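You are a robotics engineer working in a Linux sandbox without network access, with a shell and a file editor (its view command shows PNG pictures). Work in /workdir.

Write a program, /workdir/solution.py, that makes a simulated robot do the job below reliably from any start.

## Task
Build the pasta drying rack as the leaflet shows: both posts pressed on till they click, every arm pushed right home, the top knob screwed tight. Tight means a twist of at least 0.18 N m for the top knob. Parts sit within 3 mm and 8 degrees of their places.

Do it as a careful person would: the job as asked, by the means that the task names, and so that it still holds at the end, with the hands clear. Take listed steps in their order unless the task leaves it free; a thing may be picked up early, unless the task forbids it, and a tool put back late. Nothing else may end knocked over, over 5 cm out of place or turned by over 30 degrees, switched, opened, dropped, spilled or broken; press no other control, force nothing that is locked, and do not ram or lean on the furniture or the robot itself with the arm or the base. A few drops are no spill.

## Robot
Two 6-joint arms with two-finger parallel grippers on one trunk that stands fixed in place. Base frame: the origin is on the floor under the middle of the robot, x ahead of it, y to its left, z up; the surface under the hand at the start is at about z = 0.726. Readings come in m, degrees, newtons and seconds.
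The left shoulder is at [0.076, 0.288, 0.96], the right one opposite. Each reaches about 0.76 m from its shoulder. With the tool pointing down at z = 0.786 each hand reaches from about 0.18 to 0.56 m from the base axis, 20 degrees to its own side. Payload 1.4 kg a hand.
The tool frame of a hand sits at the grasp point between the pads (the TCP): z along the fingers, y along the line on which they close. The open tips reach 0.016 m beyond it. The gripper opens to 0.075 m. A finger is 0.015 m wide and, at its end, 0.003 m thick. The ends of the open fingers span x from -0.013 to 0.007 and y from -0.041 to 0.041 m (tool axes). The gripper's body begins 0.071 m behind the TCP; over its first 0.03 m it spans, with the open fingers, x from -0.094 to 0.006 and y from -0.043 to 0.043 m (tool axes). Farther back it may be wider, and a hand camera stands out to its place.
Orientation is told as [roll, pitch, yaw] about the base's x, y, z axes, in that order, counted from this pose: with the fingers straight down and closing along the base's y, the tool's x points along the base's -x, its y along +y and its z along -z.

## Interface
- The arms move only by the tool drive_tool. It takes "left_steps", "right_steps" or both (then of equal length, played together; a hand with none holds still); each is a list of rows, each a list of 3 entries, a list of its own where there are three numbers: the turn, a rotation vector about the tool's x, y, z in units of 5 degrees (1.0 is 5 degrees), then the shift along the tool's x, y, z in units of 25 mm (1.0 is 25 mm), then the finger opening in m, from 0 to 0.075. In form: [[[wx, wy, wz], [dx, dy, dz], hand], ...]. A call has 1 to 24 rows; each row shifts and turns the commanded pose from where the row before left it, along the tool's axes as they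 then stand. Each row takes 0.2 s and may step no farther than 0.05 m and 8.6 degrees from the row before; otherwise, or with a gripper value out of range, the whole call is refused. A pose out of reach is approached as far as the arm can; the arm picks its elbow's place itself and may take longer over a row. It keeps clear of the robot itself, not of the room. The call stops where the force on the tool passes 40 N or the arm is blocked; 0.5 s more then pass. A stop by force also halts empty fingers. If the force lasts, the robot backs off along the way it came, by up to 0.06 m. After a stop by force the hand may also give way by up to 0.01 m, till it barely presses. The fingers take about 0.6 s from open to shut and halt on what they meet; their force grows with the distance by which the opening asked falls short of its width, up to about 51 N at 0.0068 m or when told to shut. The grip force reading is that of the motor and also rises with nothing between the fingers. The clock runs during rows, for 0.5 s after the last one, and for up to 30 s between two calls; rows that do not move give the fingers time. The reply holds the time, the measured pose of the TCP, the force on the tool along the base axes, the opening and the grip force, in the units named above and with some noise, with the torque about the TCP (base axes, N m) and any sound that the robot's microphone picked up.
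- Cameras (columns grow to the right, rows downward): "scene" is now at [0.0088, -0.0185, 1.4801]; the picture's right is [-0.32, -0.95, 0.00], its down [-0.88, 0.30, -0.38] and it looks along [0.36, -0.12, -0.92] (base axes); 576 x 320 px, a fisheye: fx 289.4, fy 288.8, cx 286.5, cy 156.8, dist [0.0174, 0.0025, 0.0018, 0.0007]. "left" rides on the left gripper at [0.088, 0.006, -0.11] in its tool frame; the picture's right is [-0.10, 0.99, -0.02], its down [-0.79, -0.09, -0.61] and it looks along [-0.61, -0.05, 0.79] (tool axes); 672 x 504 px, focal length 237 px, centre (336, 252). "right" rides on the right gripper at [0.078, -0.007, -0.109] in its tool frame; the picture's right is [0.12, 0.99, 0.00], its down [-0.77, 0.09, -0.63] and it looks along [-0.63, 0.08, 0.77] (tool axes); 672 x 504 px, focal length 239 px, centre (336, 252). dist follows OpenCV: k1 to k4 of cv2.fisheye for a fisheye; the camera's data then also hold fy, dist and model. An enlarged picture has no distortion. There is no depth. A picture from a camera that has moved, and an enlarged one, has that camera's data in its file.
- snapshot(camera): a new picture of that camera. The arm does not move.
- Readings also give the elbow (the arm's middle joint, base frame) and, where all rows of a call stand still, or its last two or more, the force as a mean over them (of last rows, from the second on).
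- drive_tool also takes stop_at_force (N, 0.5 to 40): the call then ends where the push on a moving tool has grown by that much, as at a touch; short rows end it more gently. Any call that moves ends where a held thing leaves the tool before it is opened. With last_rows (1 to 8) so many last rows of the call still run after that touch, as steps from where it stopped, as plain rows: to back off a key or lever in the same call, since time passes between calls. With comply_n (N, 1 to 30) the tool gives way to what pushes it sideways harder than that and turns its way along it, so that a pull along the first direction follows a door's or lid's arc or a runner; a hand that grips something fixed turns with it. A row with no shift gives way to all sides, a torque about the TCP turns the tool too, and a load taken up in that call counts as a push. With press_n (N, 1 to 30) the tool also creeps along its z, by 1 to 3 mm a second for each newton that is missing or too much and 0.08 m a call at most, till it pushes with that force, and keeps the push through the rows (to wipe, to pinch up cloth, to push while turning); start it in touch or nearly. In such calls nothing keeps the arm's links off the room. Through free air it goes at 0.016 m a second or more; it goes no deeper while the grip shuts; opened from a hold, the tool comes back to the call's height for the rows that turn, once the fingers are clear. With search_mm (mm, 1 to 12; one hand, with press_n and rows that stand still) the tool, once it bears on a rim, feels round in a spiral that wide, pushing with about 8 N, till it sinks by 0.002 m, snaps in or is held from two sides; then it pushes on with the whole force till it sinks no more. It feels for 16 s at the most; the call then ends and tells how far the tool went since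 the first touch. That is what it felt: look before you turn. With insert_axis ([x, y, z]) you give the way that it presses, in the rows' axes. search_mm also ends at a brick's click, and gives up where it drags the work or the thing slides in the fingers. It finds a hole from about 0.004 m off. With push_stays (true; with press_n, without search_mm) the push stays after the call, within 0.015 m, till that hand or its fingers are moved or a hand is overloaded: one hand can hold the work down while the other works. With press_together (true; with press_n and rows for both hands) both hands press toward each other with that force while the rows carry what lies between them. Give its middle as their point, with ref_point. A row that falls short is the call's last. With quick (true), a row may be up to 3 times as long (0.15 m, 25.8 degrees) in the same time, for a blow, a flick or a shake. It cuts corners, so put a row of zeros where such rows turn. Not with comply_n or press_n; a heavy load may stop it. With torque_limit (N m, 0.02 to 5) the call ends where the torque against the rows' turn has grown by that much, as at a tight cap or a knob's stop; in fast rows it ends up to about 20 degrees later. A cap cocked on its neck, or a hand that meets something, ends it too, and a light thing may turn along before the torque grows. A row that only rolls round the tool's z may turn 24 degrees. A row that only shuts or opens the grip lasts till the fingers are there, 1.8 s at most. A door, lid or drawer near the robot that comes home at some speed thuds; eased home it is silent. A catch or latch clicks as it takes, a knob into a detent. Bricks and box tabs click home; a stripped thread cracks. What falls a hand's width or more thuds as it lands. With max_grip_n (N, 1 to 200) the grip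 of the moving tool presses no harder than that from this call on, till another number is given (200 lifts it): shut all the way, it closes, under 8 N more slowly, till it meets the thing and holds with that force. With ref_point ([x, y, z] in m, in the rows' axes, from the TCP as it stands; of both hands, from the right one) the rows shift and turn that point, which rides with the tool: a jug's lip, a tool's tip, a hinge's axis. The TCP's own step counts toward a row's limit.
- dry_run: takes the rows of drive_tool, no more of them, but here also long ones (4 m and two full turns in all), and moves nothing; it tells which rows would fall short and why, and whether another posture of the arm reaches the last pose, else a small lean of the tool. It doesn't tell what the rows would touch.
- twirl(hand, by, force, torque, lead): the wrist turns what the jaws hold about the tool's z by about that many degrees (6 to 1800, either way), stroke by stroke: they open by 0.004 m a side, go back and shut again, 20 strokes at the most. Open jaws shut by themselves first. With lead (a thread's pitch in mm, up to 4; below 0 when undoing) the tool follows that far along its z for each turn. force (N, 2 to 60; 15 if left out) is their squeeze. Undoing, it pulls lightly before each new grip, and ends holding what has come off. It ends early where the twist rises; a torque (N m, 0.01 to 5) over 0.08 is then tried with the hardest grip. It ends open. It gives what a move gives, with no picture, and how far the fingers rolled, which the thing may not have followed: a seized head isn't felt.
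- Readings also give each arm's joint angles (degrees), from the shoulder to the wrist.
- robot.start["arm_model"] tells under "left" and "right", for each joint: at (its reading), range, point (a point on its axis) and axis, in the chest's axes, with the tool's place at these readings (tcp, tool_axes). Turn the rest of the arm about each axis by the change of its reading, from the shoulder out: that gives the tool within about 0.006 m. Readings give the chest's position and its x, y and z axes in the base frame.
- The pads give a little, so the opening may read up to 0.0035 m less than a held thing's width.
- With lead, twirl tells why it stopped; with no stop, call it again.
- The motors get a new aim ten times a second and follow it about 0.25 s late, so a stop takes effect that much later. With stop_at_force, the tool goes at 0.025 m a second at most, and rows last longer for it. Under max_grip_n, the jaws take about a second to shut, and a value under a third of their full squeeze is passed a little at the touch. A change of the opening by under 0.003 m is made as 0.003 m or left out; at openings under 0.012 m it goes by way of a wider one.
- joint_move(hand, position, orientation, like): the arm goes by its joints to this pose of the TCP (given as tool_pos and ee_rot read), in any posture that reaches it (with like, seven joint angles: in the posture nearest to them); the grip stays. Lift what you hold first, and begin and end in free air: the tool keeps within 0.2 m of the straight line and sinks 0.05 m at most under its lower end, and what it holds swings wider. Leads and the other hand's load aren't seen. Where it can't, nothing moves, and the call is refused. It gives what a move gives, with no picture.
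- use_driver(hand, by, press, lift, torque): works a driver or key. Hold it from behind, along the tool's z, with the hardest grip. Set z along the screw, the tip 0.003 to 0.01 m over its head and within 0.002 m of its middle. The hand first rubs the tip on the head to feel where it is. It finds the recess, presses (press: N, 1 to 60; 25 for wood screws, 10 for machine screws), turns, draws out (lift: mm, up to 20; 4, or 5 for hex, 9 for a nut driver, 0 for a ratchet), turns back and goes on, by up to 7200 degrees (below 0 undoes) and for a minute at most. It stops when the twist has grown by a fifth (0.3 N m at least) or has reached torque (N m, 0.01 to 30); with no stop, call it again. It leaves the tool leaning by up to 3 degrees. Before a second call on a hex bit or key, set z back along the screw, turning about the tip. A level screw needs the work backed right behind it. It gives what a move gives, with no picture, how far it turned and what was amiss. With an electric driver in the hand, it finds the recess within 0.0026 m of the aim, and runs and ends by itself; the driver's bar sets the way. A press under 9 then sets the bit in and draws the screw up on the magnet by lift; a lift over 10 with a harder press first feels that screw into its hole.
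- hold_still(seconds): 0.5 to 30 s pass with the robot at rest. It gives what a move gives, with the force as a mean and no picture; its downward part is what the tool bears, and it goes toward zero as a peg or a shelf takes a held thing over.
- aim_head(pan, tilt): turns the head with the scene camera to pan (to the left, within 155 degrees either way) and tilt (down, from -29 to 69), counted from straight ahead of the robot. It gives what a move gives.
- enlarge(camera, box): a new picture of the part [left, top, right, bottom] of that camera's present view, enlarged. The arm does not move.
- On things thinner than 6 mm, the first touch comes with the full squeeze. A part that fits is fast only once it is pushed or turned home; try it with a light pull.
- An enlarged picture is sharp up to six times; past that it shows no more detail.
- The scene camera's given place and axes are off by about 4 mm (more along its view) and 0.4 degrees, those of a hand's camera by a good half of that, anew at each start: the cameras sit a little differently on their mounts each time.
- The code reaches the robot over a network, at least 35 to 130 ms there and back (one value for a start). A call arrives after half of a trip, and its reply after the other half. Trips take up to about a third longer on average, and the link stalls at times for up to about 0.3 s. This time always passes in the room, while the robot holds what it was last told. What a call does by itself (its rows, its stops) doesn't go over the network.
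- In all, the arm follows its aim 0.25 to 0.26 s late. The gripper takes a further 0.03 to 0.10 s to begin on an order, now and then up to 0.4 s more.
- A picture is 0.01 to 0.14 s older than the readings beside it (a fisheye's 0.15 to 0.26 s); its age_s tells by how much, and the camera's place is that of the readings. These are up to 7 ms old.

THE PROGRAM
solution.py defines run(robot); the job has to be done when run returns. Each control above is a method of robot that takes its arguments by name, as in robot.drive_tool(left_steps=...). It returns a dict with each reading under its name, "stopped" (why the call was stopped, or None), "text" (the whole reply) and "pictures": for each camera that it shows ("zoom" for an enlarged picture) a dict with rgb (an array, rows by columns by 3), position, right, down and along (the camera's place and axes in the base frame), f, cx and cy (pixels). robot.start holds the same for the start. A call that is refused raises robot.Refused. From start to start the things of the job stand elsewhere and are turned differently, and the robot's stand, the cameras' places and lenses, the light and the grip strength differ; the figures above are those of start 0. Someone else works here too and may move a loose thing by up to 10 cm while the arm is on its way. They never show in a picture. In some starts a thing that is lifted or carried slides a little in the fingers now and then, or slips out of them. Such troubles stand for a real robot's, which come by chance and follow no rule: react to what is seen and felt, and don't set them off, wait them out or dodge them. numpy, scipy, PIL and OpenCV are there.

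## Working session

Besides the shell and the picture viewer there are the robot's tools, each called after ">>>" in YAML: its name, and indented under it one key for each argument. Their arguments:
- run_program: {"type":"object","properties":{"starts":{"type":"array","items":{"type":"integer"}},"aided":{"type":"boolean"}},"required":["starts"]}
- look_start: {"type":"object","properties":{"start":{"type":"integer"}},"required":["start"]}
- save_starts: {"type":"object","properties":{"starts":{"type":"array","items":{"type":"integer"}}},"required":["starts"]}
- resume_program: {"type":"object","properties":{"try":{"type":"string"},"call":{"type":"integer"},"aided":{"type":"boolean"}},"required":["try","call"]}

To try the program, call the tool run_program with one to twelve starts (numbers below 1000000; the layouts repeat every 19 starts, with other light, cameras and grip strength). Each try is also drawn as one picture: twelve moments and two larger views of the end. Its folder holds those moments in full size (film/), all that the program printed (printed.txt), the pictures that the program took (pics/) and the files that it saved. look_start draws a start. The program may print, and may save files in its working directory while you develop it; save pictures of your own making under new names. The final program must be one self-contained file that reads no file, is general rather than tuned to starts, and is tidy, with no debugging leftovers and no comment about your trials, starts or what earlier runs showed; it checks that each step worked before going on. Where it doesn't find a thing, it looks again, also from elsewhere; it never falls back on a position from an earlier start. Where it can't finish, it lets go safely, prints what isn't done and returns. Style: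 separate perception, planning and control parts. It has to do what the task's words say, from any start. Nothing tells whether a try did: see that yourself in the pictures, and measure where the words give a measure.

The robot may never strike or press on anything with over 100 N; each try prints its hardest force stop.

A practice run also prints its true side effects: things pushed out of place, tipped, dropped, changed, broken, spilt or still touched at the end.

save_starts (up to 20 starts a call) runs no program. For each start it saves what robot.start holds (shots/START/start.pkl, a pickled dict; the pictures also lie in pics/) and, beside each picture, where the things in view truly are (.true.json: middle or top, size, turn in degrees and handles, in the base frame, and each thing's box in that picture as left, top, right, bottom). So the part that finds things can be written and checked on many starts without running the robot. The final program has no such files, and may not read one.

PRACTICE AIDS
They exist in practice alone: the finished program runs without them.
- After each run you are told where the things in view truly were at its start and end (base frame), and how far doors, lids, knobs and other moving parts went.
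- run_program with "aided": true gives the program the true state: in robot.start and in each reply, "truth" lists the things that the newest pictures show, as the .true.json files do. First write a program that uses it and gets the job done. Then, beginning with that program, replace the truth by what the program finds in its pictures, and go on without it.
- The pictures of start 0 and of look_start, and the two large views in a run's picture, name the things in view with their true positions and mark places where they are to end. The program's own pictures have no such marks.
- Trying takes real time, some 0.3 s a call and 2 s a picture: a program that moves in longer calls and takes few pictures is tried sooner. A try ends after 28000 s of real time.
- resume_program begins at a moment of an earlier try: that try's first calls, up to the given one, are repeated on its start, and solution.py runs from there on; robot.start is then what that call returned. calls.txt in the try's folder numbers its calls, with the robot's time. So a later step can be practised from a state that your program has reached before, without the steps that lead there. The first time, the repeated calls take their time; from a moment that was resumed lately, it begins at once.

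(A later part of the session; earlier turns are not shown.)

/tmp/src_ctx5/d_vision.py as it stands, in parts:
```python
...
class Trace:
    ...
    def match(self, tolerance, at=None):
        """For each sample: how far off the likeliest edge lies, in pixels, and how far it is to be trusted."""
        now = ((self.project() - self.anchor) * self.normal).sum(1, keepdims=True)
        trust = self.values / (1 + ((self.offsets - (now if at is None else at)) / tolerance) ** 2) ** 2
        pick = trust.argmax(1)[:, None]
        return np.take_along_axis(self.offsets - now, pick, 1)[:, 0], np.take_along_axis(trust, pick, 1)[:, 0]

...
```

```bash
cd /workdir && cat src/f_eyes.py src/e_survey.py
```

```text
# ======================================================================================
# Perception: taking pictures and keeping the world up to date
# ======================================================================================


class Eyes:
    """Takes pictures and corrects the world's poses by them."""

    PLAY = spread(1.8, 0.5) + spread(0, (0.4, 0.4, 0.6), shift(-0.044, 0, -0.17))
    ENOUGH = 0.62

    def __init__(self, link, world):
        self.link, self.world = link, world
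        self.lenses = {name: (data["f"], np.array([data["cx"], data["cy"]]), np.array(data["rgb"].shape[1::-1]))
                       for name, data in link.start["pictures"].items()}

    def _enlarge(self, name, camera, middle, size):
        whole = self.lenses[name][2]
        size = np.minimum(size, whole)
        corner = np.clip(middle - size / 2, 0, whole - size)
        reply = self.link.call("enlarge", camera=name, box=[int(v) for v in (*corner, *(corner + size))])
        data = reply["pictures"]["zoom"]
        if name == "scene":
            self.world.head.local = camera_pose(data)
        return Picture(data, camera)

    def shoot(self, hand, points, border=10 * MM):
        """A picture of these points from a hand's camera, or from the head if hand is None."""
        name, camera = (hand.name, hand.camera) if hand else ("scene", self.world.scene)
        f, centre, whole = self.lenses[name]
        local = place(inv(camera.world), points)
        plane = local[:, :2] / np.maximum(local[:, 2:], 0.01)
        pixels = np.clip(centre + f * (plane if hand else unit(plane) * np.arctan(norm(plane))[:, None]), 0, whole)
        aspect = np.array([1, 0.75 if hand else 1])
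        wide = ((np.ptp(pixels, axis=0) + 2 * border * f / np.median(norm(local))) / aspect).max()
        return self._enlarge(name, camera, (pixels.min(0) + pixels.max(0)) / 2, max(wide, whole[0] / 6) * aspect)

    def aim(self, pan):
        self.link.call("aim_head", pan=pan, tilt=58)
        self.link.call("hold_still", seconds=0.5)

    def tiles(self):
        """Six enlarged pictures from the head that cover the table in front of the robot."""
        f, centre, _ = self.lenses["scene"]
        return [self._enlarge("scene", self.world.scene, centre + f * np.array([u, v]), np.full(2, 0.47 * f))
                for u in (-0.43, 0, 0.43) for v in (-0.12, 0.19)]

    def first_survey(self):
        """Finds the board, the leaflet and the parts. Returns the pictures, or None if the work isn't seen."""
        world, pictures = self.world, self.tiles()
        world.parts = []
        seen = PlanView(pictures, world.top).board()
        if seen is None:
            return None
        world.kit.resize(seen[1] / (2 * Kit.BOARD[1] * MM))
        world.board.local = seen[0] @ shift(-Kit.BOARD[0] * world.kit.mm * X)
        survey = Survey(world, pictures)
        edge = survey.leaflet()
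        world.leaflet = None if edge is None else Leaflet(edge)
        scale = survey.gauge()
        if scale is None:
            return None
        world.kit.resize(scale)
        Fit(pictures, [world.board], {world.board: spread((6, 6, 0), (0, 0, 1))}, world.bodies()).run()
        self.complete(survey)
        return pictures

    def missing(self):
        counts = {kind: count - sum(p.kind == kind for p in self.world.parts) for kind, count in Kit.COUNT.items()}
        return {kind: count for kind, count in counts.items() if count}

    def complete(self, survey):
        for kind in ("foot", "long post", "arm", "hub", "knob", "short post"):
            if kind in self.missing():
                self.world.parts += survey.find(kind, self.missing()[kind])

    def sight(self, hand, first):
        """Finds where a hand's camera is from the parts that it sees. Returns the picture and the joints."""
        world = self.world
        whole = self.lenses[hand.name][2]
        picture = self._enlarge(hand.name, hand.camera, whole * (0.5, 0.42), whole * 0.55)
        bodies, start, axis, results = world.parts + [world.board], hand.tool.local, shift(-0.044 * X), []
        for roll in (0, 2.5, -2.5, 5, -5, 7.5, -7.5)[:7 if first else 3]:
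            hand.tool.local = start @ axis @ turn(2, roll * DEG) @ inv(axis)
            Fit([picture], bodies, {hand.tool: spread(5, 2.5 if first else 1.2)}, world.bodies()).run(tolerances=(3,))
            fit = Fit([picture], bodies, {hand.tool: spread(4, 1)}, world.bodies()).run()
            results.append((fit.support()[0], hand.tool.local))
            if results[-1][0] > 0.8:
                break
        share, best = max(results, key=lambda result: result[0])
        hand.tool.local = best if share > 0.6 else start
        picture.camera = Node(hand.camera.world)
        picture.blockers = [Node(body.world, None, body.shape) for body in hand.bodies]
        return (picture, hand.joints) if share > 0.6 else None

    def calibrate(self, tiles, sights):
        """Finds the errors of the joints and the cameras, and the true size and place of the work.

        First all pictures are brought to agree with each other, then with the joints' readings.
        """
        world = self.world
        things = world.parts + [world.board]
        views = [(hand, *view) for hand in sights for view in sights[hand]]
        free = {part: loose_spread(part) / 4 for part in world.parts}
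        free.update({picture.camera: spread(4, 1) for _, picture, _ in views})
        free.update({world.scene: spread(6, 0.5), world.board: spread((2, 2, 0.2), (0.02, 0.02, 0.3))})
        Fit(tiles + [view[1] for view in views], things, free, [world.plate]).run(False, (1.0, 0.5, 0.3))

        def moved(T, x):
            lever = T[:3, 3] - centre
            return shift(centre + x[:3]) @ turn(2, x[3]) @ pose(T, lever * (1 + x[4]))

        def misfit(x):
            errors = dict(zip(world.hands, x[5:].reshape(2, 2, 6)))
            rows = [gap(inv(world.head.world) @ moved(world.scene.world, x)) / units(4.5, 0.4)]
            for hand, picture, joints in views:
                camera = hand.kinematics.forward(joints + errors[hand][0]) @ hand.camera.local @ nudge(errors[hand][1])
                rows.append(gap(inv(camera) @ moved(picture.camera.world, x)) / units(1.2, 0.3))
            for zero, mount in errors.values():
                rows += [zero / DEG / (0.7, 0.7, 0.7, 1.5, 1.5, 4), mount / units(2, 0.25)]
            return np.concatenate(rows)

        centre = world.board.middle
        result = least_squares(misfit, np.zeros(29), x_scale=0.01, loss="cauchy", f_scale=3)
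        x = result.x
        world.kit.resize(world.kit.mm / MM * (1 + x[4]))
        for node in things + [world.scene] + [world.leaflet] * (world.leaflet is not None):
            node.world = moved(node.world, x)
        for hand, (zero, mount) in zip(world.hands, x[5:].reshape(2, 2, 6)):
            hand.zero, hand.camera.local, hand.tool.local = zero, hand.camera.local @ nudge(mount), np.eye(4)
            hand.update(self.link.reply)
        return result

    def _play(self, part, across):
        """How far a part may have moved against what carries it; the rack may have slid by across mm."""
        if part.parent is None:
            tall = len(self.world.carried(part)) > 1
            return part.level_spread(across, 0.2, 0.2, 0.5 * across) if tall else loose_spread(part) / 4
        if not isinstance(part.parent, Part):
            return spread((0.7, 0.3, 0.7), (0.7, 1.2, 0.7), inv(part.local))
        if part.kind == "arm":
            return spread((0.2, 0.2, 0.5 if part.home else 1.5), (0.8, 0.8, 0))
        return spread((0.15, 0.15, 0.15 if part.home else 1), (0.2, 0.2, 1))

    def _fit(self, pictures, bodies, across=2):
        free = {hand.tool: self.PLAY for hand in self.world.hands}
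        free.update({part: self._play(part, across) for part in bodies if part is not self.world.board})
        fit = Fit(pictures, bodies, free, self.world.bodies()).run()
        show(fit)
        return fit

    def _rephase(self, pictures, part):
        """Finds anew how a part with six-sided ends is turned about its own axis."""
        if part.kind in ("foot", "long post", "short post"):
            guesses = [part.world @ turn(2, angle * DEG) for angle in (0, -10, 10, -20, 20, 30)]
            best_fit(pictures, part, guesses, lambda _: spread(0.3, (0.2, 0.2, 6)), self.world.bodies(), False)

    def locate(self, hand, part, unsure=1):
        """Looks at a loose part from the hand above it. Tells whether it still lies there."""
        world, pictures = self.world, [self.shoot(hand, part.corners, 25 * MM)]
        free = {hand.tool: self.PLAY, part: self._play(part, 2) * unsure ** 2}
        fit = Fit(pictures, world.parts + [world.board], free, world.bodies()).run()
        show(fit)
        log("locate", part.kind, sup(fit, [part], None), "%.2f" % fit.certainty(part), mm(hand.tool.local))
        if fit.certainty(part) < self.ENOUGH:
            fit.undo()
            return False
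        self._rephase(pictures, part)
        return True

    def in_hand(self, hand):
        """Finds how the held part sits in the fingers, also after it has slid. Tells whether it was seen."""
        part, blockers = hand.held, self.world.bodies()
        pictures, start, before = [self.shoot(hand, part.corners, 15 * MM)], part.local, part.world
        unsure = lambda _: spread((2, 0.7, 2), (1.5, 3, 1.5), inv(part.local))
        share = best_fit(pictures, part, [before], unsure, blockers)
        if share < 0.85:
            guesses = [hand.tool.world @ shift(drop * MM * Z) @ turn(1, tilt * DEG) @ start @ shift(slide * MM * Z)
                       for tilt in (0, -10, 10, -20, 20) for slide, drop in ((0, 0), (0, 5), (-8, 0), (8, 0), (-16, 0), (16, 0))]
            share = best_fit(pictures, part, guesses, unsure, blockers)
        log("in hand", part.kind, "%.2f" % share, mm(inv(start) @ part.local))
        if share < self.ENOUGH:
            part.local = start
        return share >= self.ENOUGH

    def mating(self, mate, across=2):
        """Measures a held part against its seat. Tells whether both were seen."""
        world, part = self.world, mate.part
        axis = place(mate.home, np.outer((mate.entry - 0.05, mate.entry + 0.04), Z))
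        pictures = [self.shoot(mate.hand, axis, 28 * MM), self.shoot(None, np.r_[axis, part.corners], 25 * MM)]
        fit = self._fit(pictures, world.rack + [part], across)
        log("look", sup(fit, world.rack, [part]), (mate.offset / units(1, 1)).round(1), "doubt %.2f" % (fit.doubt(part, mate.under, part.world[:3, 3]) / MM), (world.foot.middle / MM).round(1))
        if min(fit.support([part])[0], fit.support(world.rack)[0]) < self.ENOUGH:
            fit.undo()
            return False
        return True

    def rack(self, hands=(), across=2):
        """Looks at the whole rack from the head and from these hands. Returns the fit, or None if it isn't there."""
        rack = self.world.rack
        points = np.vstack([part.corners for part in rack])
        top = points[points[:, 2] > points[:, 2].max() - 0.06]
        fit = self._fit([self.shoot(hand, top) for hand in hands] + [self.shoot(None, points)], rack, across)
        log("rack", sup(fit, rack), (self.world.foot.middle / MM).round(1), *[p.kind[:3] + "%.1f" % (p.offset[2] / MM) for p in rack if p.parent])
        if fit.support()[0] < self.ENOUGH:
            fit.undo()
            return None
        return fit
# ======================================================================================
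# Perception: finding the parts on the table
# ======================================================================================


class PlanView:
    """Pictures laid onto a level plane, with maps of brightness and colour relative to the table's."""

    STEP = 2 * MM

    def __init__(self, pictures, z):
        x, y = np.meshgrid(np.arange(0.1, 0.95, self.STEP), np.arange(-0.7, 0.7, self.STEP), indexing="ij")
        self.grid, self.eye = np.stack([x, y, np.full_like(x, z)], -1), pictures[0].camera.world[:3, 3]
        colour, total = 0, 1e-9
        for picture in pictures:
            pixels = picture.project(self.grid)
            weight = np.minimum(pixels, picture.size - 1 - pixels).min(-1, keepdims=True).clip(0) ** 2
            colour, total = colour + weight * tone(picture.sample(1.0, pixels)), total + weight
        seen = total[..., 0] > 0.1
        colour = np.float32((colour / total - np.median((colour / total)[seen], 0)) * seen[..., None])
        self.light, self.warm, self.purple = colour[..., 0], colour[..., 1], -colour[..., 1] / 2 - colour[..., 2]

    def _blur(self, image, metres):
        return cv2.GaussianBlur(image, (0, 0), metres / self.STEP)

    def _peaks(self, score, least, apart):
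        size = 2 * int(apart / self.STEP) + 1
        rows, columns = np.nonzero((score >= cv2.dilate(score, np.ones((size, size)))) & (score > least))
        order = np.argsort(-score[rows, columns])
        return list(zip(rows[order], columns[order]))

    def spots(self, image, radius, least):
        """Points where a round patch stands out from its surroundings, the clearest first."""
        score = self._blur(image, 0.5 * radius) - self._blur(image, 1.3 * radius)
        return [self.grid[at] for at in self._peaks(score, least, 1.5 * radius)]

    def holes(self, radius):
        """Points that are darker than a whole ring round them, the clearest first."""
        size = round(radius / self.STEP)
        ring = cv2.circle(np.zeros((2 * size + 1,) * 2, np.uint8), (size, size), size, 1)
        return [self.grid[at] for at in self._peaks(cv2.erode(self.light, ring) - self._blur(self.light, 2.5 * MM), 0.1, radius)]

    def bars(self, image, length, width, least, headings=np.arange(0, 180, 3) * DEG):
        """Middles and headings of bars that stand out from both their sides, the clearest first."""
        rows, columns = image.shape
        side = int(np.hypot(rows, columns))
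        a, b, band = (2 * int(size / self.STEP / 2) + 1 for size in (length, width, 6 * MM))
        best, way = np.zeros_like(image), np.zeros_like(image)
        for angle in headings:
            M = cv2.getRotationMatrix2D((columns / 2, rows / 2), 90 - angle / DEG, 1)
            M[:, 2] += (side - columns) / 2, (side - rows) / 2
            turned = cv2.warpAffine(image, M, (side, side))
            flanks = [np.roll(cv2.blur(turned, (a, band)), k * (b // 2 + band), 0) for k in (-1, 1)]
            score = cv2.blur(turned, (a, b)) - np.maximum(*flanks)
            score = cv2.warpAffine(score, M, (columns, rows), flags=cv2.WARP_INVERSE_MAP | cv2.INTER_LINEAR)
            way[score > best] = angle
            best = np.maximum(best, score)
        return [(self.grid[at], float(way[at])) for at in self._peaks(best, least, 6 * MM)]

    def board(self):
        """The pose of the middle of the board's far edge and the board's width, or None."""
        mask = cv2.morphologyEx(np.uint8(self.purple > 0.13), cv2.MORPH_OPEN, np.ones((3, 3)))
        mask[self.grid[..., 0] < 0.2] = 0
        count, labels, stats, _ = cv2.connectedComponentsWithStats(mask)
        if count < 2 or stats[1:, 4].max() * self.STEP ** 2 < 0.05:
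            return None
        points = self.grid[labels == 1 + stats[1:, 4].argmax()]
        centre, size, angle = cv2.minAreaRect(np.float32(points[:, :2]))
        angle = wrap(angle * DEG + (size[0] > size[1]) * np.pi / 2, np.pi)
        return shift(*centre, points[0, 2]) @ turn(2, angle) @ shift(min(size) / 2 * X), max(size)

    def lifted(self, point, z):
        """The point at height z that looks as if it lay at this point of the plane."""
        return self.eye + (point - self.eye) * (z - self.eye[2]) / (point[2] - self.eye[2])

    def at(self, image, points):
        """The values of a map where these points appear."""
        flat = self.eye + (points - self.eye) * (self.grid[0, 0, 2] - self.eye[2]) / (points - self.eye)[:, 2:]
        cells = np.clip(np.round((flat - self.grid[0, 0])[:, :2] / self.STEP), 0, np.array(image.shape) - 1)
        return image[tuple(cells.astype(int).T)]


def best_fit(pictures, part, guesses, unsure, blockers, capture=True):
    """Fits a part from each guessed pose and leaves it where most edges agree. Returns their share."""
    results = []
    for guess in guesses:
        part.world = guess
        near = [p for p in pictures if p.shows(p.project(part.corners)).any()]
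        fit = Fit(near, [part], {part: unsure(part)}, blockers).run(capture)
        bare = sum(Trace(p, part, [part]).seen for p in near)
        results.append((fit.certainty(part, 0.35) * min(1, 2 * sum(t.seen for t in fit.traces) / (bare + 1)), part.local))
    share, part.local = max(results, key=lambda result: result[0])
    return share


def spun(T, count=4):
    """A six-sided part's pose turned about its own axis to all that look different."""
    return [T @ turn(2, k * np.pi / 3 / count) for k in range(count)]


def loose_spread(part):
    """How far a loose part may lie from a first guess: it may rest on the board's edge or on a rail."""
    tilt = {"foot": 0.3, "arm": 0.5, "long post": 1.0}.get(part.kind, 5.0)
    along = (0, 0, 8 * (part.shape.pale and abs(part.world[2, 2]) < 0.5))
    return part.level_spread(3, 0.25 * tilt, tilt, 8) + spread(along, (0, 0, 10))


class Survey:
    """Finds loose things in pictures: colour suggests places, and a part's edges have to confirm them."""

    ENOUGH, SURE = 0.6, 0.76

    def __init__(self, world, pictures):
        self.world, self.pictures, self.kit = world, pictures, world.kit
        self.view = PlanView(pictures, world.top + 12 * MM)
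        self.pale = cv2.morphologyEx(self.view.warm, cv2.MORPH_TOPHAT, np.ones((31, 31))).clip(0, 0.7)

    def _standing(self, seed, height, yaws, flipped=None):
        """Poses of an upright part that shows the seed at this height of its own."""
        ground = self.world.ground(self.view.lifted(seed, self.world.top + height * MM))
        at = self.view.lifted(seed, ground + height * self.kit.mm)
        over = np.eye(4) if flipped is None else shift(flipped * self.kit.mm * Z) @ turn(0, np.pi)
        return [shift(at[0], at[1], ground) @ turn(2, yaw * DEG) @ over for yaw in yaws]

    def _lying(self, seed, height, middles, headings):
        """Poses of a lying part that shows the seed so far along its axis; across the board's edge it slants."""
        poses = []
        for middle, way in itertools.product(middles, headings):
            back, front = (self.world.ground(seed + k * (20 + middle) * MM * turn(2, way)[:3, 0]) for k in (-1, 1))
            rests = {(self.world.ground(seed), 0), ((back + front) / 2, np.arctan2(front - back, 2 * middle * MM))}
            for ground, slant in rests:
                at = self.view.lifted(seed, ground + height * self.kit.mm)
                poses.append(shift(at) @ turn(2, way) @ turn(1, np.pi / 2 - slant) @ shift(-middle * self.kit.mm * Z))
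        return poses

    def _seeds(self, kind):
        """Places that look like this kind of part, each with poses to try there; usual poses come first."""
        view, mm, all_round = self.view, self.kit.mm, np.arange(0, 360, 24) * DEG
        if kind == "arm":
            return [(at, self._lying(at, self.world.arm_height(at), (70, 52, 88), [way]))
                    for at, way in view.bars(self.pale, 140 * mm, 10 * mm, 0.12)]
        if kind == "long post":
            return [(at, self._lying(at, 13, (80, 62, 98), [way, way + np.pi]))
                    for at, way in view.bars(self.pale, 128 * mm, 26 * mm, 0.15, np.arange(0, 180, 6) * DEG)]
        if kind in ("foot", "hub"):
            around = wreath((55 if kind == "foot" else 15) * mm, 0, 0, 12)[:, :3]
            holes = [at for at in view.holes(11 * mm) if np.mean(view.at(view.purple, at + around) < 0.22) > 0.8]
            usual = [(at, self._standing(at, Kit.HEIGHT[kind], (0, 20, 40))) for at in holes]
            rare = [(at, self._standing(at, 24.3, (0, 20, 40), 24.3)
                     + self._lying(view.lifted(at, at[2] + 26 * mm), 26.25, [14], all_round)) for at in holes]
            return usual + rare * (kind == "hub")
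        blobs = view.spots(self.pale, 15 * mm, 0.1)
        if kind == "short post":
            return [(at, self._standing(at, 22, (0, 30)) + self._lying(at, 13, (20, 36), all_round)) for at in blobs]
        return ([(at, self._standing(at, 15, [0])) for at in blobs]
                + [(at, self._standing(at, 15, [0], 29) + self._lying(at, 15, [15], all_round[::2])) for at in blobs])

    def _taken(self, points, others):
        """The share of these points at which a known part accounts for what is seen."""
        far = np.array([self.view.lifted(point, self.world.top - 20 * MM) for point in points])
        covers = [p.shape.hides(place(inv(p.world), self.view.eye), place(inv(p.world), far), 2 * MM) for p in others]
        return np.mean(np.any(covers, 0))

    def _filled(self, part):
        """How well the inside of a part's outline has the colour of its wood."""
        inside = np.r_[part.balls[:, :3], (0.3 * part.middle + 0.7 * part.corners)[::4]]
        wood = self.view.at(self.pale, inside) > 0.15 if part.shape.pale else self.view.at(self.view.purple, inside) < 0.22
        return min(1.0, wood.mean() / (0.5 if part.kind == "arm" else 0.7 if part.shape.pale else 0.92))

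    def find(self, kind, count, unsure=loose_spread):
        """Up to so many parts of a kind that the world doesn't know of yet, the surest first."""
        found, blockers = {}, self.world.bodies()
        for at, guesses in self._seeds(kind):
            sure = [part for part in found if found[part] > self.SURE]
            if len(sure) >= count:
                break
            part = Part(kind, self.kit, guesses[0])
            claim = part.balls[::4, :3] if kind == "arm" else [at]
            if not self.world.plausible(at) or self._taken(claim, self.world.parts + sure) > 0.4:
                continue
            share = best_fit(self.pictures, part, guesses, unsure, blockers)
            for _ in range(2 * (share > self.ENOUGH / 2)):
                share = best_fit(self.pictures, part, spun(part.world, 1 if kind in ("arm", "knob") else 4), unsure, blockers)
            share *= self._filled(part)
            rivals = [other for other in found if self._taken(claim, [other]) > 0.4]
            if share > max([self.ENOUGH] + [found[other] for other in rivals]):
                found = {**{other: found[other] for other in found if other not in rivals}, part: share}
                part.share = share
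        return sorted(found, key=found.get, reverse=True)[:count]

    def gauge(self):
        """The kit's scale at which the foot stands on the board, or None if the foot isn't seen."""
        eye = self.view.eye
        sight = lambda part: spread((0, 0, 25), 0, inv(part.world) @ frame(eye - part.middle, X, part.middle))
        for foot in self.find("foot", 1, lambda part: loose_spread(part) + sight(part)):
            return self.kit.mm / MM * (eye[2] - self.world.top) / (eye[2] - foot.world[2, 3])

    def leaflet(self):
        """The pose of the middle of the leaflet's lower edge, or None."""
        view, board = self.view, self.world.board.world
        behind = place(inv(board), view.grid)[..., 0] - Kit.BOARD[0] * self.kit.mm
        edges = cv2.Canny(np.uint8(np.clip(128 + 100 * view.light, 0, 255)), 20, 40) * (behind > 0.012) * (behind < 0.35)
        edges = cv2.dilate(edges, np.ones((3, 1)))
        lines = cv2.HoughLinesP(edges, 1, DEG / 4, 80, minLineLength=80, maxLineGap=3)
        poses, steps, window = [], np.arange(-0.4, 0.4, view.STEP), np.ones(int(Leaflet.WIDTH / view.STEP))
        for u0, v0, u1, v1 in [] if lines is None else lines[:, 0]:
            a, b = view.grid[v0, u0], view.grid[v1, u1]
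            line, way = (a + b) / 2 + np.outer(steps, unit(b - a)), wrap(heading(b - a) - np.pi / 2, np.pi)
            cover = np.convolve(view.at(edges, line) > 0, window / len(window), "same")
            if cover.max() > 0.8 and abs(way - heading(board[:3, 0])) < 45 * DEG:
                poses.append(shift(view.lifted(line[cover > cover.max() - 0.01].mean(0), self.world.table)) @ turn(2, way))
        return min(poses, key=lambda T: (T[:3, 3] - board[:3, 3]) @ board[:3, 0], default=None)
```

```bash
cd /workdir && cat src/d_vision.py; cat dev/harness.py dev/base.py dev/steps.py dev/t.py dev/mk dev/lg
```

```text
# ======================================================================================
# Perception: fitting the edges of modelled bodies to pictures
# ======================================================================================


class Picture:
    """An undistorted picture with its camera."""

    def __init__(self, data, camera):
        self.rgb, self.camera = data["rgb"], camera
        self.f, self.centre = data["f"], np.array([data["cx"], data["cy"]]) - 0.5
        self.size = np.array(self.rgb.shape[1::-1])
        self.blockers, self._levels = [], {}

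    def project(self, points):
        local = place(inv(self.camera.world), points)
        return self.f * local[..., :2] / np.maximum(local[..., 2:], 1e-4) + self.centre

    def rays(self, pixels):
        plane = (np.asarray(pixels, float) - self.centre) / self.f
        return unit(np.concatenate([plane, np.ones_like(plane[..., :1])], -1) @ self.camera.world[:3, :3].T)

    def at_height(self, pixels, z):
        eye, rays = self.camera.world[:3, 3], self.rays(pixels)
        return eye + rays * (z - eye[2]) / rays[..., 2:]

    def shows(self, pixels, border=3):
        return ((pixels > border) & (pixels < self.size - border)).all(-1)

    def sample(self, blur, pixels):
        if blur not in self._levels:
            self._levels[blur] = cv2.GaussianBlur(self.rgb.astype(np.float32), (0, 0), blur)
        maps = np.asarray(pixels, np.float32).reshape(len(pixels), -1, 2)
        values = cv2.remap(self._levels[blur], maps, None, cv2.INTER_LINEAR, borderMode=cv2.BORDER_REPLICATE)
        return values.reshape(np.shape(pixels)[:-1] + (3,))


def tone(rgb):
    """Brightness and two colour differences, logarithmic so that shade doesn't matter."""
    return np.log(rgb + 25) @ np.float32([[1 / 3, 1, -0.5], [1 / 3, 0, 1], [1 / 3, -1, -0.5]])


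class Trace:
    """The edge samples of one body that one picture should show."""

    def __init__(self, picture, body, blockers, most=260):
        self.picture, self.body = picture, body
        eye, T = picture.camera.world[:3, 3], body.world
        points, tangents, outward, weight = body.shape.outline(place(inv(T), eye))
        world = place(T, points)
        keep = np.flatnonzero(picture.shows(picture.project(world)))
        for other in [*blockers, *picture.blockers]:
            if len(keep):
                back = inv(other.world)
                margin = other.shape.slack if other is not body else -0.3 * MM
                keep = keep[~other.shape.hides(place(back, eye), place(back, world[keep]), margin)]
        self.seen = len(keep)
        if len(keep) > most:
            keep = keep[np.linspace(0, len(keep) - 1, most).astype(int)]
        self.points, self.weight = points[keep], weight[keep]
        self.pixels = self.project()
        along = unit(picture.project(place(T, self.points + 1e-4 * tangents[keep])) - self.pixels)
        outside = picture.project(place(T, self.points + 1e-4 * outward[keep])) - self.pixels
        self.normal = along[:, ::-1] * (1, -1)
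        self.normal[(self.normal * outside).sum(1) < 0] *= -1
        self.rim = np.abs(tangents[keep, 2]) < 0.5
        self.per_mm = picture.f * MM / np.median(norm(world[keep] - eye)) if len(keep) else 1.0

    def __len__(self):
        return len(self.points)

    def project(self):
        return self.picture.project(place(self.body.world, self.points))

    def strength(self, before, after, inside):
        """How much a step of colour looks like this body's edge, from 0 to 1."""
        step = np.square(after - before).sum(-1)
        value = 0.6 * step / (step + 0.035 ** 2) + 0.4 * step / (step + 0.2 ** 2)
        if self.body.shape.pale:
            value = value * np.clip((inside[..., 1] - 0.02) / 0.15, 0.15, 1)
        return value

    def shift_scores(self, shifts, stride):
        """The summed edge strength under the samples for each shift of them all in the picture."""
        blur = 1.0 if stride < 2 else 2.0 if stride < 4 else 3.5
        some = slice(None, None, 1 + len(self) // 130)
        at, normal = self.pixels[some, None] + shifts, self.normal[some, None] * 1.5 * blur
        before, after = (tone(self.picture.sample(blur, at + k * normal)) for k in (-1, 1))
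        return self.weight[some] @ self.strength(before, after, before) * some.step

    def search(self, reach, offset=(0, 0)):
        """Finds the strongest few edges along each sample's normal, within reach pixels."""
        blur = 1.0 if reach < 9 else 1.5
        steps = np.arange(-int(reach) - 4, int(reach) + 5)
        self.anchor = self.pixels + offset
        line = self.anchor[:, None] + self.normal[:, None] * steps[:, None]
        side = self.normal[:, None, ::-1] * (1, -1) * min(2.0, 0.5 * self.per_mm)
        rgb = sum(self.picture.sample(blur, line + k * side) for k in (-1, 0, 1)) / 3
        colour = tone(rgb)
        slope, wide = norm(colour[:, 4:-2] - colour[:, 2:-4]), norm(colour[:, 8:] - colour[:, :-8]) / 4
        value = self.strength(colour[:, 2:-6], colour[:, 6:-2], colour[:, 1:-7])
        value *= (slope[:, 1:-1] >= slope[:, :-2]) & (slope[:, 1:-1] > slope[:, 2:]) & self.picture.shows(line[:, 4:-4])
        value *= np.clip(2 * (slope[:, 1:-1] / (wide + 1e-6) - 1), 0.1, 1)
        step = rgb[:, 6:-2] - rgb[:, 2:-6]
        bulge = rgb[:, 3:-5] + rgb[:, 4:-4] + rgb[:, 5:-3] - 1.5 * (rgb[:, 6:-2] + rgb[:, 2:-6])
        exact = steps[4:-4] - np.clip(1.5 * (bulge * step).sum(-1) / (np.square(step).sum(-1) + 1e-6), -1.2, 1.2)
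        best = np.argsort(-value, 1)[:, :4]
        self.values = np.take_along_axis(value, best, 1)
        self.offsets = np.where(self.values > 0, np.take_along_axis(exact, best, 1), 0)

    def match(self, tolerance, at=None):
        """For each sample: how far off the likeliest edge lies, in pixels, and how far it is to be trusted."""
        now = ((self.project() - self.anchor) * self.normal).sum(1, keepdims=True)
        trust = self.values / (1 + ((self.offsets - (now if at is None else at)) / tolerance) ** 2) ** 2
        pick = trust.argmax(1)[:, None]
        return np.take_along_axis(self.offsets - now, pick, 1)[:, 0], np.take_along_axis(trust, pick, 1)[:, 0]

    def jacobian(self, free):
        """How the samples move along their normals when the free nodes are nudged."""
        camera, points = self.picture.camera.world, place(self.body.world, self.points)
        local = place(inv(camera), points)
        slope = np.c_[self.normal, -(self.normal * local[:, :2]).sum(1) / local[:, 2]]
        slope = (slope * self.picture.f / local[:, 2:]) @ camera[:3, :3].T
        J = np.zeros((len(self), 6 * len(free)))
        for i, node in enumerate(free):
            sign = (node in self.body.chain()) - (node in self.picture.camera.chain())
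            if sign:
                T = node.world
                J[:, 6 * i:6 * i + 6] = sign * np.c_[slope @ T[:3, :3], np.cross(points - T[:3, 3], slope) @ T[:3, :3]]
        return J


class Fit:
    """Moves the free nodes until the bodies' edges lie on the edges in the pictures.

    free gives each such node the covariance of its present pose.
    """

    def __init__(self, pictures, bodies, free, blockers=()):
        self.pictures, self.bodies = pictures, bodies
        self.blockers = list(dict.fromkeys([*bodies, *blockers]))
        nodes = [n for end in [*bodies, *(p.camera for p in pictures)] for n in end.chain()]
        self.free = [n for n in free if n in nodes]
        self.priors = [n.local for n in self.free]
        self.covariance = block_diag(*(free[n] + 1e-12 * np.eye(6) for n in self.free))
        self.stiffness = self.information = inv(self.covariance)
        self.traces = []

    def _trace(self):
        traces = (Trace(p, b, self.blockers) for p in self.pictures for b in self.bodies)
        self.traces = [t for t in traces if len(t) > 3]

    def _mover(self, trace):
        """The nearest free node that moves this body in its picture."""
        body, camera = trace.body.chain(), trace.picture.camera.chain()
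        return next((n for n in body + camera if n in self.free and (n in body) != (n in camera)), None)

    def _capture(self):
        """Slides each group of bodies over each picture, as far as the priors allow, to where it fits best."""
        groups = {}
        for trace in self.traces:
            groups.setdefault((trace.picture, self._mover(trace)), []).append(trace)
        for traces in groups.values():
            J = np.vstack([t.jacobian(self.free) for t in traces])
            sigma = np.sqrt(np.percentile((J @ self.covariance * J).sum(1), 80)) + 0.5
            stride = float(np.clip(0.9 * traces[0].per_mm, max(1.5, sigma / 8), max(6, sigma / 8)))
            axis = np.arange(-np.ceil(2.5 * sigma / stride), np.ceil(2.5 * sigma / stride) + 1) * stride
            shifts = np.stack(np.meshgrid(axis, axis), -1).reshape(-1, 2)
            shifts = shifts[norm(shifts) <= axis[-1]]
            score = sum(t.shift_scores(shifts, stride) for t in traces) / sum(t.weight.sum() for t in traces)
            best = shifts[np.argmax(score - 0.012 * np.square(norm(shifts) / sigma))]
            for trace in traces:
                trace.search(np.clip(4 * trace.per_mm, 5, 24), best)

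    def strain(self):
        return np.concatenate([gap(inv(prior) @ n.local) for prior, n in zip(self.priors, self.free)])

    def _step(self, tolerance_mm, at=None):
        self.information = self.stiffness.copy()
        pull = -self.stiffness @ self.strain()
        for trace in self.traces:
            tolerance = np.hypot(tolerance_mm * trace.per_mm, 1.2)
            miss, trust = trace.match(tolerance, at)
            J = trace.jacobian(self.free)
            weighted = J.T * (trust * trace.weight / tolerance ** 2)
            self.information += weighted @ J
            pull += weighted @ miss
        for node, step in zip(self.free, np.linalg.solve(self.information, pull).reshape(-1, 6)):
            node.local = node.local @ nudge(step)

    def run(self, capture=True, tolerances=(1.5, 0.7, 0.3)):
        if capture:
            self._trace()
            self._capture()
            for at in (0, None, None):
                self._step(2.5, at)
        for tolerance in tolerances:
            self._trace()
            for trace in self.traces:
                trace.search(np.clip(2.5 * tolerance * trace.per_mm, 3, 20))
            for _ in range(4):
                self._step(tolerance)
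        return self

    def undo(self):
        for node, prior in zip(self.free, self.priors):
            node.local = prior

    def support(self, bodies=None, picture=None, tolerance=0.5, rims=False):
        """The share of the expected edges (or only of those round the axis) that was found, and how many were expected."""
        found = total = 0.0
        for trace in self.traces:
            if (bodies is None or trace.body in bodies) and picture in (None, trace.picture):
                trust = trace.match(tolerance * np.hypot(trace.per_mm, 4.0))[1]
                weight = trace.weight * (trace.rim | (not rims))
                found += np.minimum(trust / 0.5, 1) @ weight
                total += weight.sum()
        return found / max(total, 1), total

    def certainty(self, body, tolerance=0.5):
        """The body's support, but less where only its sides were found and not its ends."""
        ends, count = self.support([body], None, tolerance, True)
        return min(self.support([body], None, tolerance)[0], ends + 0.2 + (count < 6))

    def doubt(self, a, b, point):
        """The largest standard deviation of a point of body a as seen from body b."""
        J = np.zeros((3, 6 * len(self.free)))
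        for i, node in enumerate(self.free):
            T, sign = node.world, (node in a.chain()) - (b is not None and node in b.chain())
            J[:, 6 * i:6 * i + 6] = sign * np.c_[T[:3, :3], np.cross(T[:3, :3].T, point - T[:3, 3]).T]
        return np.sqrt(np.linalg.eigvalsh(J @ np.linalg.solve(self.information, J.T))[-1])



class _P(pickle.Pickler):
    def persistent_id(s,o):
        if isinstance(o,Proxy): return 'robot'
        if isinstance(o,type) and globals().get(o.__name__) is o: return o.__name__
class _U(pickle.Unpickler):
    def persistent_load(s,p): return DEV.get('robot') if p=='robot' else globals()[p]
DEV={'n':0,'img':0}
STD=('tool_pos','ee_rot','force','ft_torque','width','joint angles','elbow','chest','head pan','time_s','text','pictures','joints allow','truth','times; it has','stops so far','taken')
def log(*a):
    with open('dev.txt','a') as f: print('#%d'%DEV['n'],*a,file=f)
def say(*a): print('#%d'%DEV['n'],*a);log(*a)
class Proxy:
    def __init__(s,r): s._r=r;s.start=r.start;s.Refused=r.Refused;DEV['robot']=s
    def __getattr__(s,name):
        def f(**k):
            DEV['n']+=1;r=getattr(s._r,name)(**k)
            x={a:b for a,b in r.items() if b is not None and not any(t in a for t in STD)}
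            if name=='drive_tool' and DEV.get('job'):
                with open('jl.txt','a') as f:
                    for h in DEV['job'].world.hands:
                        if h.name+'_steps' in k: print(DEV['n'],h.side,int(h.held is not None),*h.kinematics.inverse(h.aim),*h.kinematics.inverse(read_pose(r,h.name)),*r.get(h.name+'_mean force',r[h.name+'_force']),*r[h.name+'_ft_torque'],*np.delete(r[h.name+'_joint angles'],2),*r['chest position'],*np.ravel(r['chest axes']),file=f)
            if x: (say if DEV.get('loud') else log)(name,str(x)[:500])
            return r
        return f
def save(job,tag):
    with open(f'ck_{tag}.pkl','wb') as f: _P(f).dump((DEV['n'],job))
    log('checkpoint',tag)
def load(path):
    import glob
    with open(glob.glob('/workdir/runs/'+path.replace('/','*/ck_')+'.pkl')[0],'rb') as f: DEV['n'],job=_U(f).load()
    DEV['job']=job;upgrade(job)
    for h in job.world.hands:
        if not hasattr(h,'stiction'): h.stiction=np.tile([1.6, 1.2, 1.0, 1.15, 1.1, 1.2], (2, 1))
        if DEV.get('mock'): DEV['robot']._r.state(h)
    return job
def show(fit,tag=''):
    for i,p in enumerate(fit.pictures): cv2.imwrite('f%04d_%03d_%s%d.jpg'%(DEV['n'],DEV['img'],tag,i),draw(fit,p),[1,92])
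    if DEV.get('keep',1):
        for p in fit.pictures: p._levels={}
        with open('k%04d_%03d_%s.pkl'%(DEV['n'],DEV['img'],tag),'wb') as f: _P(f).dump((fit,DEV['job'].world))
    DEV['img']+=1
def mm(T): return (gap(T)/units(1,1)).round(1)
import time, pickle, os
np.set_printoptions(precision=3,suppress=True,linewidth=170)
def TP(p,e=(0,0,0)): return read_pose({'a_ee_rot':e,'a_tool_pos':p},'a')
def rpy_of(T): return Rotation.from_matrix(T[:3,:3]@np.diag([-1.,1,-1])).as_euler('xyz',degrees=True)
def proj(c,P):
    P=np.atleast_2d(P)-c['position'];x,y,z=P@c['right'],P@c['down'],P@c['along']
    if c.get('model')=='fisheye':
        r=np.hypot(x,y);th=np.arctan2(r,z);k=c['dist'];td=th*(1+k[0]*th**2+k[1]*th**4+k[2]*th**6+k[3]*th**8)
        return np.c_[c['cx']+c['f']*td*x/r,c['cy']+c['fy']*td*y/r]
    return np.c_[c['cx']+c['f']*x/z,c['cy']+c['f']*y/z]
def campose(c): return pose(Rotation.from_matrix(np.c_[c['right'],c['down'],c['along']]).as_matrix(),c['position'])
def draw(fit,pic,gamma=0.65,up=1):
    im=(255*(pic.rgb[:,:,::-1]/255.)**gamma).astype(np.uint8).copy()
    if up!=1: im=cv2.resize(im,None,fx=up,fy=up,interpolation=cv2.INTER_CUBIC)
    for t in fit.traces:
        if t.picture is pic:
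            tr=t.match(np.hypot(0.5*t.per_mm,2.0))[1] if hasattr(t,'values') else np.ones(len(t))
            for p,w in zip(t.project(),tr):
                cv2.circle(im,tuple(int(round(x*8)) for x in np.clip((p+0.5)*up-0.5,-5000,5000)),7,(0,255,0) if w>0.25 else (0,0,255),-1,cv2.LINE_AA,3)
    return im
def sheet(ims,cols,name='/workdir/view/a.png',sc=1):
    ims=[cv2.resize(a,None,fx=sc,fy=sc,interpolation=cv2.INTER_AREA) for a in ims]
    H=max(a.shape[0] for a in ims);W=max(a.shape[1] for a in ims)
    o=np.zeros((H*((len(ims)+cols-1)//cols),W*cols,3),np.uint8)
    for k,a in enumerate(ims): o[k//cols*H:k//cols*H+a.shape[0],k%cols*W:k%cols*W+a.shape[1]]=a
    cv2.imwrite(name,o)
def truth(s):
    import json
    th={}
    for c in ['scene','left','right']:
        for t in json.load(open(f'/workdir/shots/{s%19}/pics/000_{c}.true.json'))['things']: th[(t['name'],tuple(t['centre']))]=t
    return list(th.values())
def loadpic(path):
    import json
    c={k:(np.array(v) if isinstance(v,list) else v) for k,v in json.load(open(path+'.json')).items()}
    c['rgb']=cv2.imread(path+'.png')[:,:,::-1].copy();return c
def st(h):
    say(h.name[0],'p',(h.tool.world[:3,3]/MM).round(1),'F',h.force,'w %.1f'%(h.width/MM),'q',(h.joints/DEG).round())
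def sup(fit,*groups): return ' '.join('/'.join('%.2f(%d)'%fit.support(g,p) for p in fit.pictures) for g in groups)
def radii(job):
    r=job.link.robot.snapshot(camera='scene');t=r.get('truth') or []
    t=t['things'] if isinstance(t,dict) else t
    up=[x for x in t if x['centre'][2]>0.86]
    hubs=[np.array(x['centre']) for x in up if 'hub' in x['name']]
    if hubs: log('truth',hubs[0],*['%.1f/%.0f'%(1e3*norm((x['centre']-hubs[0])[:2]),1e3*(x['centre'][2]-hubs[0][2])) for x in up if 'arm' in x['name']])
def upgrade(job):
    w=job.world
    for h in w.hands: h.__dict__.setdefault('flex',np.zeros(6));h.__dict__.setdefault('mate',None);h.fingers[0].shape=finger_shape(1);h.fingers[1].shape=finger_shape(-1)
    w.kit.resize(w.kit.mm/MM)
    for p in w.parts:
        if not hasattr(p,'home'):
            p.seat,p.home=None,False
            if isinstance(p.parent,Part): p.seat=min(w.kit.seats(p.kind,p.parent.kind),key=lambda S:norm(gap(inv(S)@p.local)));p.home=True
    if not hasattr(job,'skills'): job.skills=Skills(w,job.eyes,job.planner,job.control);job.site=None
def run(robot):
    Proxy(robot);job=load('035/pair');w=job.world;c=job.control;s=job.skills
    post=w.on(w.foot,'long post')[0]
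    stub=job.stack('short post',post)
    hub=job.stack('hub',stub)
    e=Errand.onto(stub,'knob',w.kit.seats('knob','short post'),w.hands);h=job.provide('knob',e);s.pick(h)
    mate=s.enter(h.hand,stub,e);save(job,'knob')
#!/bin/sh
cd /workdir; cat src/[a-z]_*.py dev/base.py dev/harness.py dev/steps.py ${1:-dev/t.py} > solution.py; python -m py_compile solution.py
#!/bin/sh
# dev/lg RUN [extra grep -v pattern]
grep -v " tap ${2:+\\|$2}" /workdir/runs/$1*/dev.txt | sed 's/np.float64//g;s/array//g;s/  */ /g;s/\[ /[/g' | cut -c1-${W:-190}
```

```bash
cd /workdir && cat runs/037*/dev.txt | sed 's/np.float64//g;s/array//g;s/  */ /g;s/\[ /[/g' | cut -c1-200; ls runs | tail -5; df -h /workdir | tail -1
```

```text
#299 hold short post left 11.3 16.1 tilt 60 44 [0.598 0.109 0.748]
#302 locate short post 0.91(193) 0.90(295) 0.91 [-0.3 -0.4 -0.6 0.3 -0.3 -0. ]
#304 tap l [0. -0.33 0. 0.17 0.1 0. ] [0. -1.12 1. -0.39 0.18 0.03]
#305 tap l [0. 0.32 -0. -0.29 -0.06 0.1 ] [-0.03 0.04 1.28 -0.84 -0.27 -0.04]
#306 tap l [0. 0. -0.66 -0. 0.11 0.22] [0.08 -0.04 0.03 -0.45 0.05 0.34]
#307 tap l [0. 0. -0.66 0.44 0.32 -0.09] [0.04 0.06 -0.06 0.1 0.42 -0.02]
#308 tap l [0. 0. -0.74 0.46 0.05 -0.07] [0.05 -0.03 -1.68 0.95 0.01 -0.2 ]
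#309 tap l [0. 0.46 0. 0.32 0.19 0.06] [0.05 1.28 -0.36 0.73 0.47 0.32]
#310 tap l [0. -0.67 0. -0.09 -0.13 -0.26] [-0.06 -1.06 0.05 -0.54 -0.07 -0.22]
#311 tap l [0. 0. 0.8 -0.28 -0.23 0. ] [-0.11 0.05 1.43 -0.32 -0.33 0. ]
#312 take short post (([3.3, -2.7, 2.1, 0.1, 0.7, -0.3]), 0.0252)
#313 drive_tool {'stopped': 'stopped in row 9 (left hand): the held thing left the tool; the commanded pose is now the measured one', 'stopped in row 9 (left hand)': 'the held thing left the tool; the
034_start0
035_start0
036_start0
037_start0
038_start0
/dev/vda        252G  2.5G   79G   4% /
```

```bash
cd /workdir && cat > /tmp/a.py <<'E'
import glob,re,numpy as np
R=[]
for d in sorted(glob.glob('runs/0*')):
    try: jl={int(l.split()[0])*10+int(l.split()[1]):np.array(l.split()[3:],float) for l in open(d+'/jl.txt')}
    except Exception as e: continue
    for l in open(d+'/dev.txt'):
        m=re.match(r'#(\d+) tap (\w) \[(.*?)\] \[(.*?)\]',l)
        if m:
            k=int(m[1])*10+(1 if m[2]=='l' else -1)
            if k in jl: R.append(np.r_[np.degrees(jl[k][6:12]),np.array(m[3].split(),float),np.array(m[4].split(),float)])
R=np.array(R);print(len(R))
np.set_printoptions(precision=2,suppress=True)
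for a,b in [(20,40),(40,50),(50,60),(60,70),(70,85),(85,100),(100,120),(120,170)]:
    S=R[(R[:,2]>=a)&(R[:,2]<b)]
    if len(S):
        e=S[:,12:18]-S[:,6:12];u=np.abs(S[:,6:12])>0.005
        print(a,b,len(S),'J2 %.0f'%S[:,1].mean(),'used',np.sqrt((e**2*u).sum(0)/(u.sum(0)+1e-9)),'unused',np.sqrt((e**2*~u).sum(0)/((~u).sum(0)+1e-9)))
E
python /tmp/a.py
```

```text
Traceback (most recent call last):
  File "/tmp/a.py", line 6, in <module>
    for l in open(d+'/dev.txt'):
             ~~~~^^^^^^^^^^^^^^
FileNotFoundError: [Errno 2] No such file or directory: 'runs/022_start0/dev.txt'
```

```bash
cd /workdir && sed -i "s#    for l in open(d+'/dev.txt'):#    for l in (open(d+'/dev.txt') if glob.glob(d+'/dev.txt') else []):#" /tmp/a.py && python /tmp/a.py
```

```text
174
40 50 8 J2 69 used [0.   0.62 0.73 0.44 0.14 0.14] unused [0.06 0.05 0.83 0.45 0.   0.02]
100 120 148 J2 5 used [0.15 0.2  0.   0.22 0.18 0.13] unused [0.08 0.03 0.03 0.04 0.04 0.03]
120 170 18 J2 14 used [0.   0.22 0.   0.23 0.15 0.18] unused [0.07 0.03 0.03 0.06 0.02 0.03]
```

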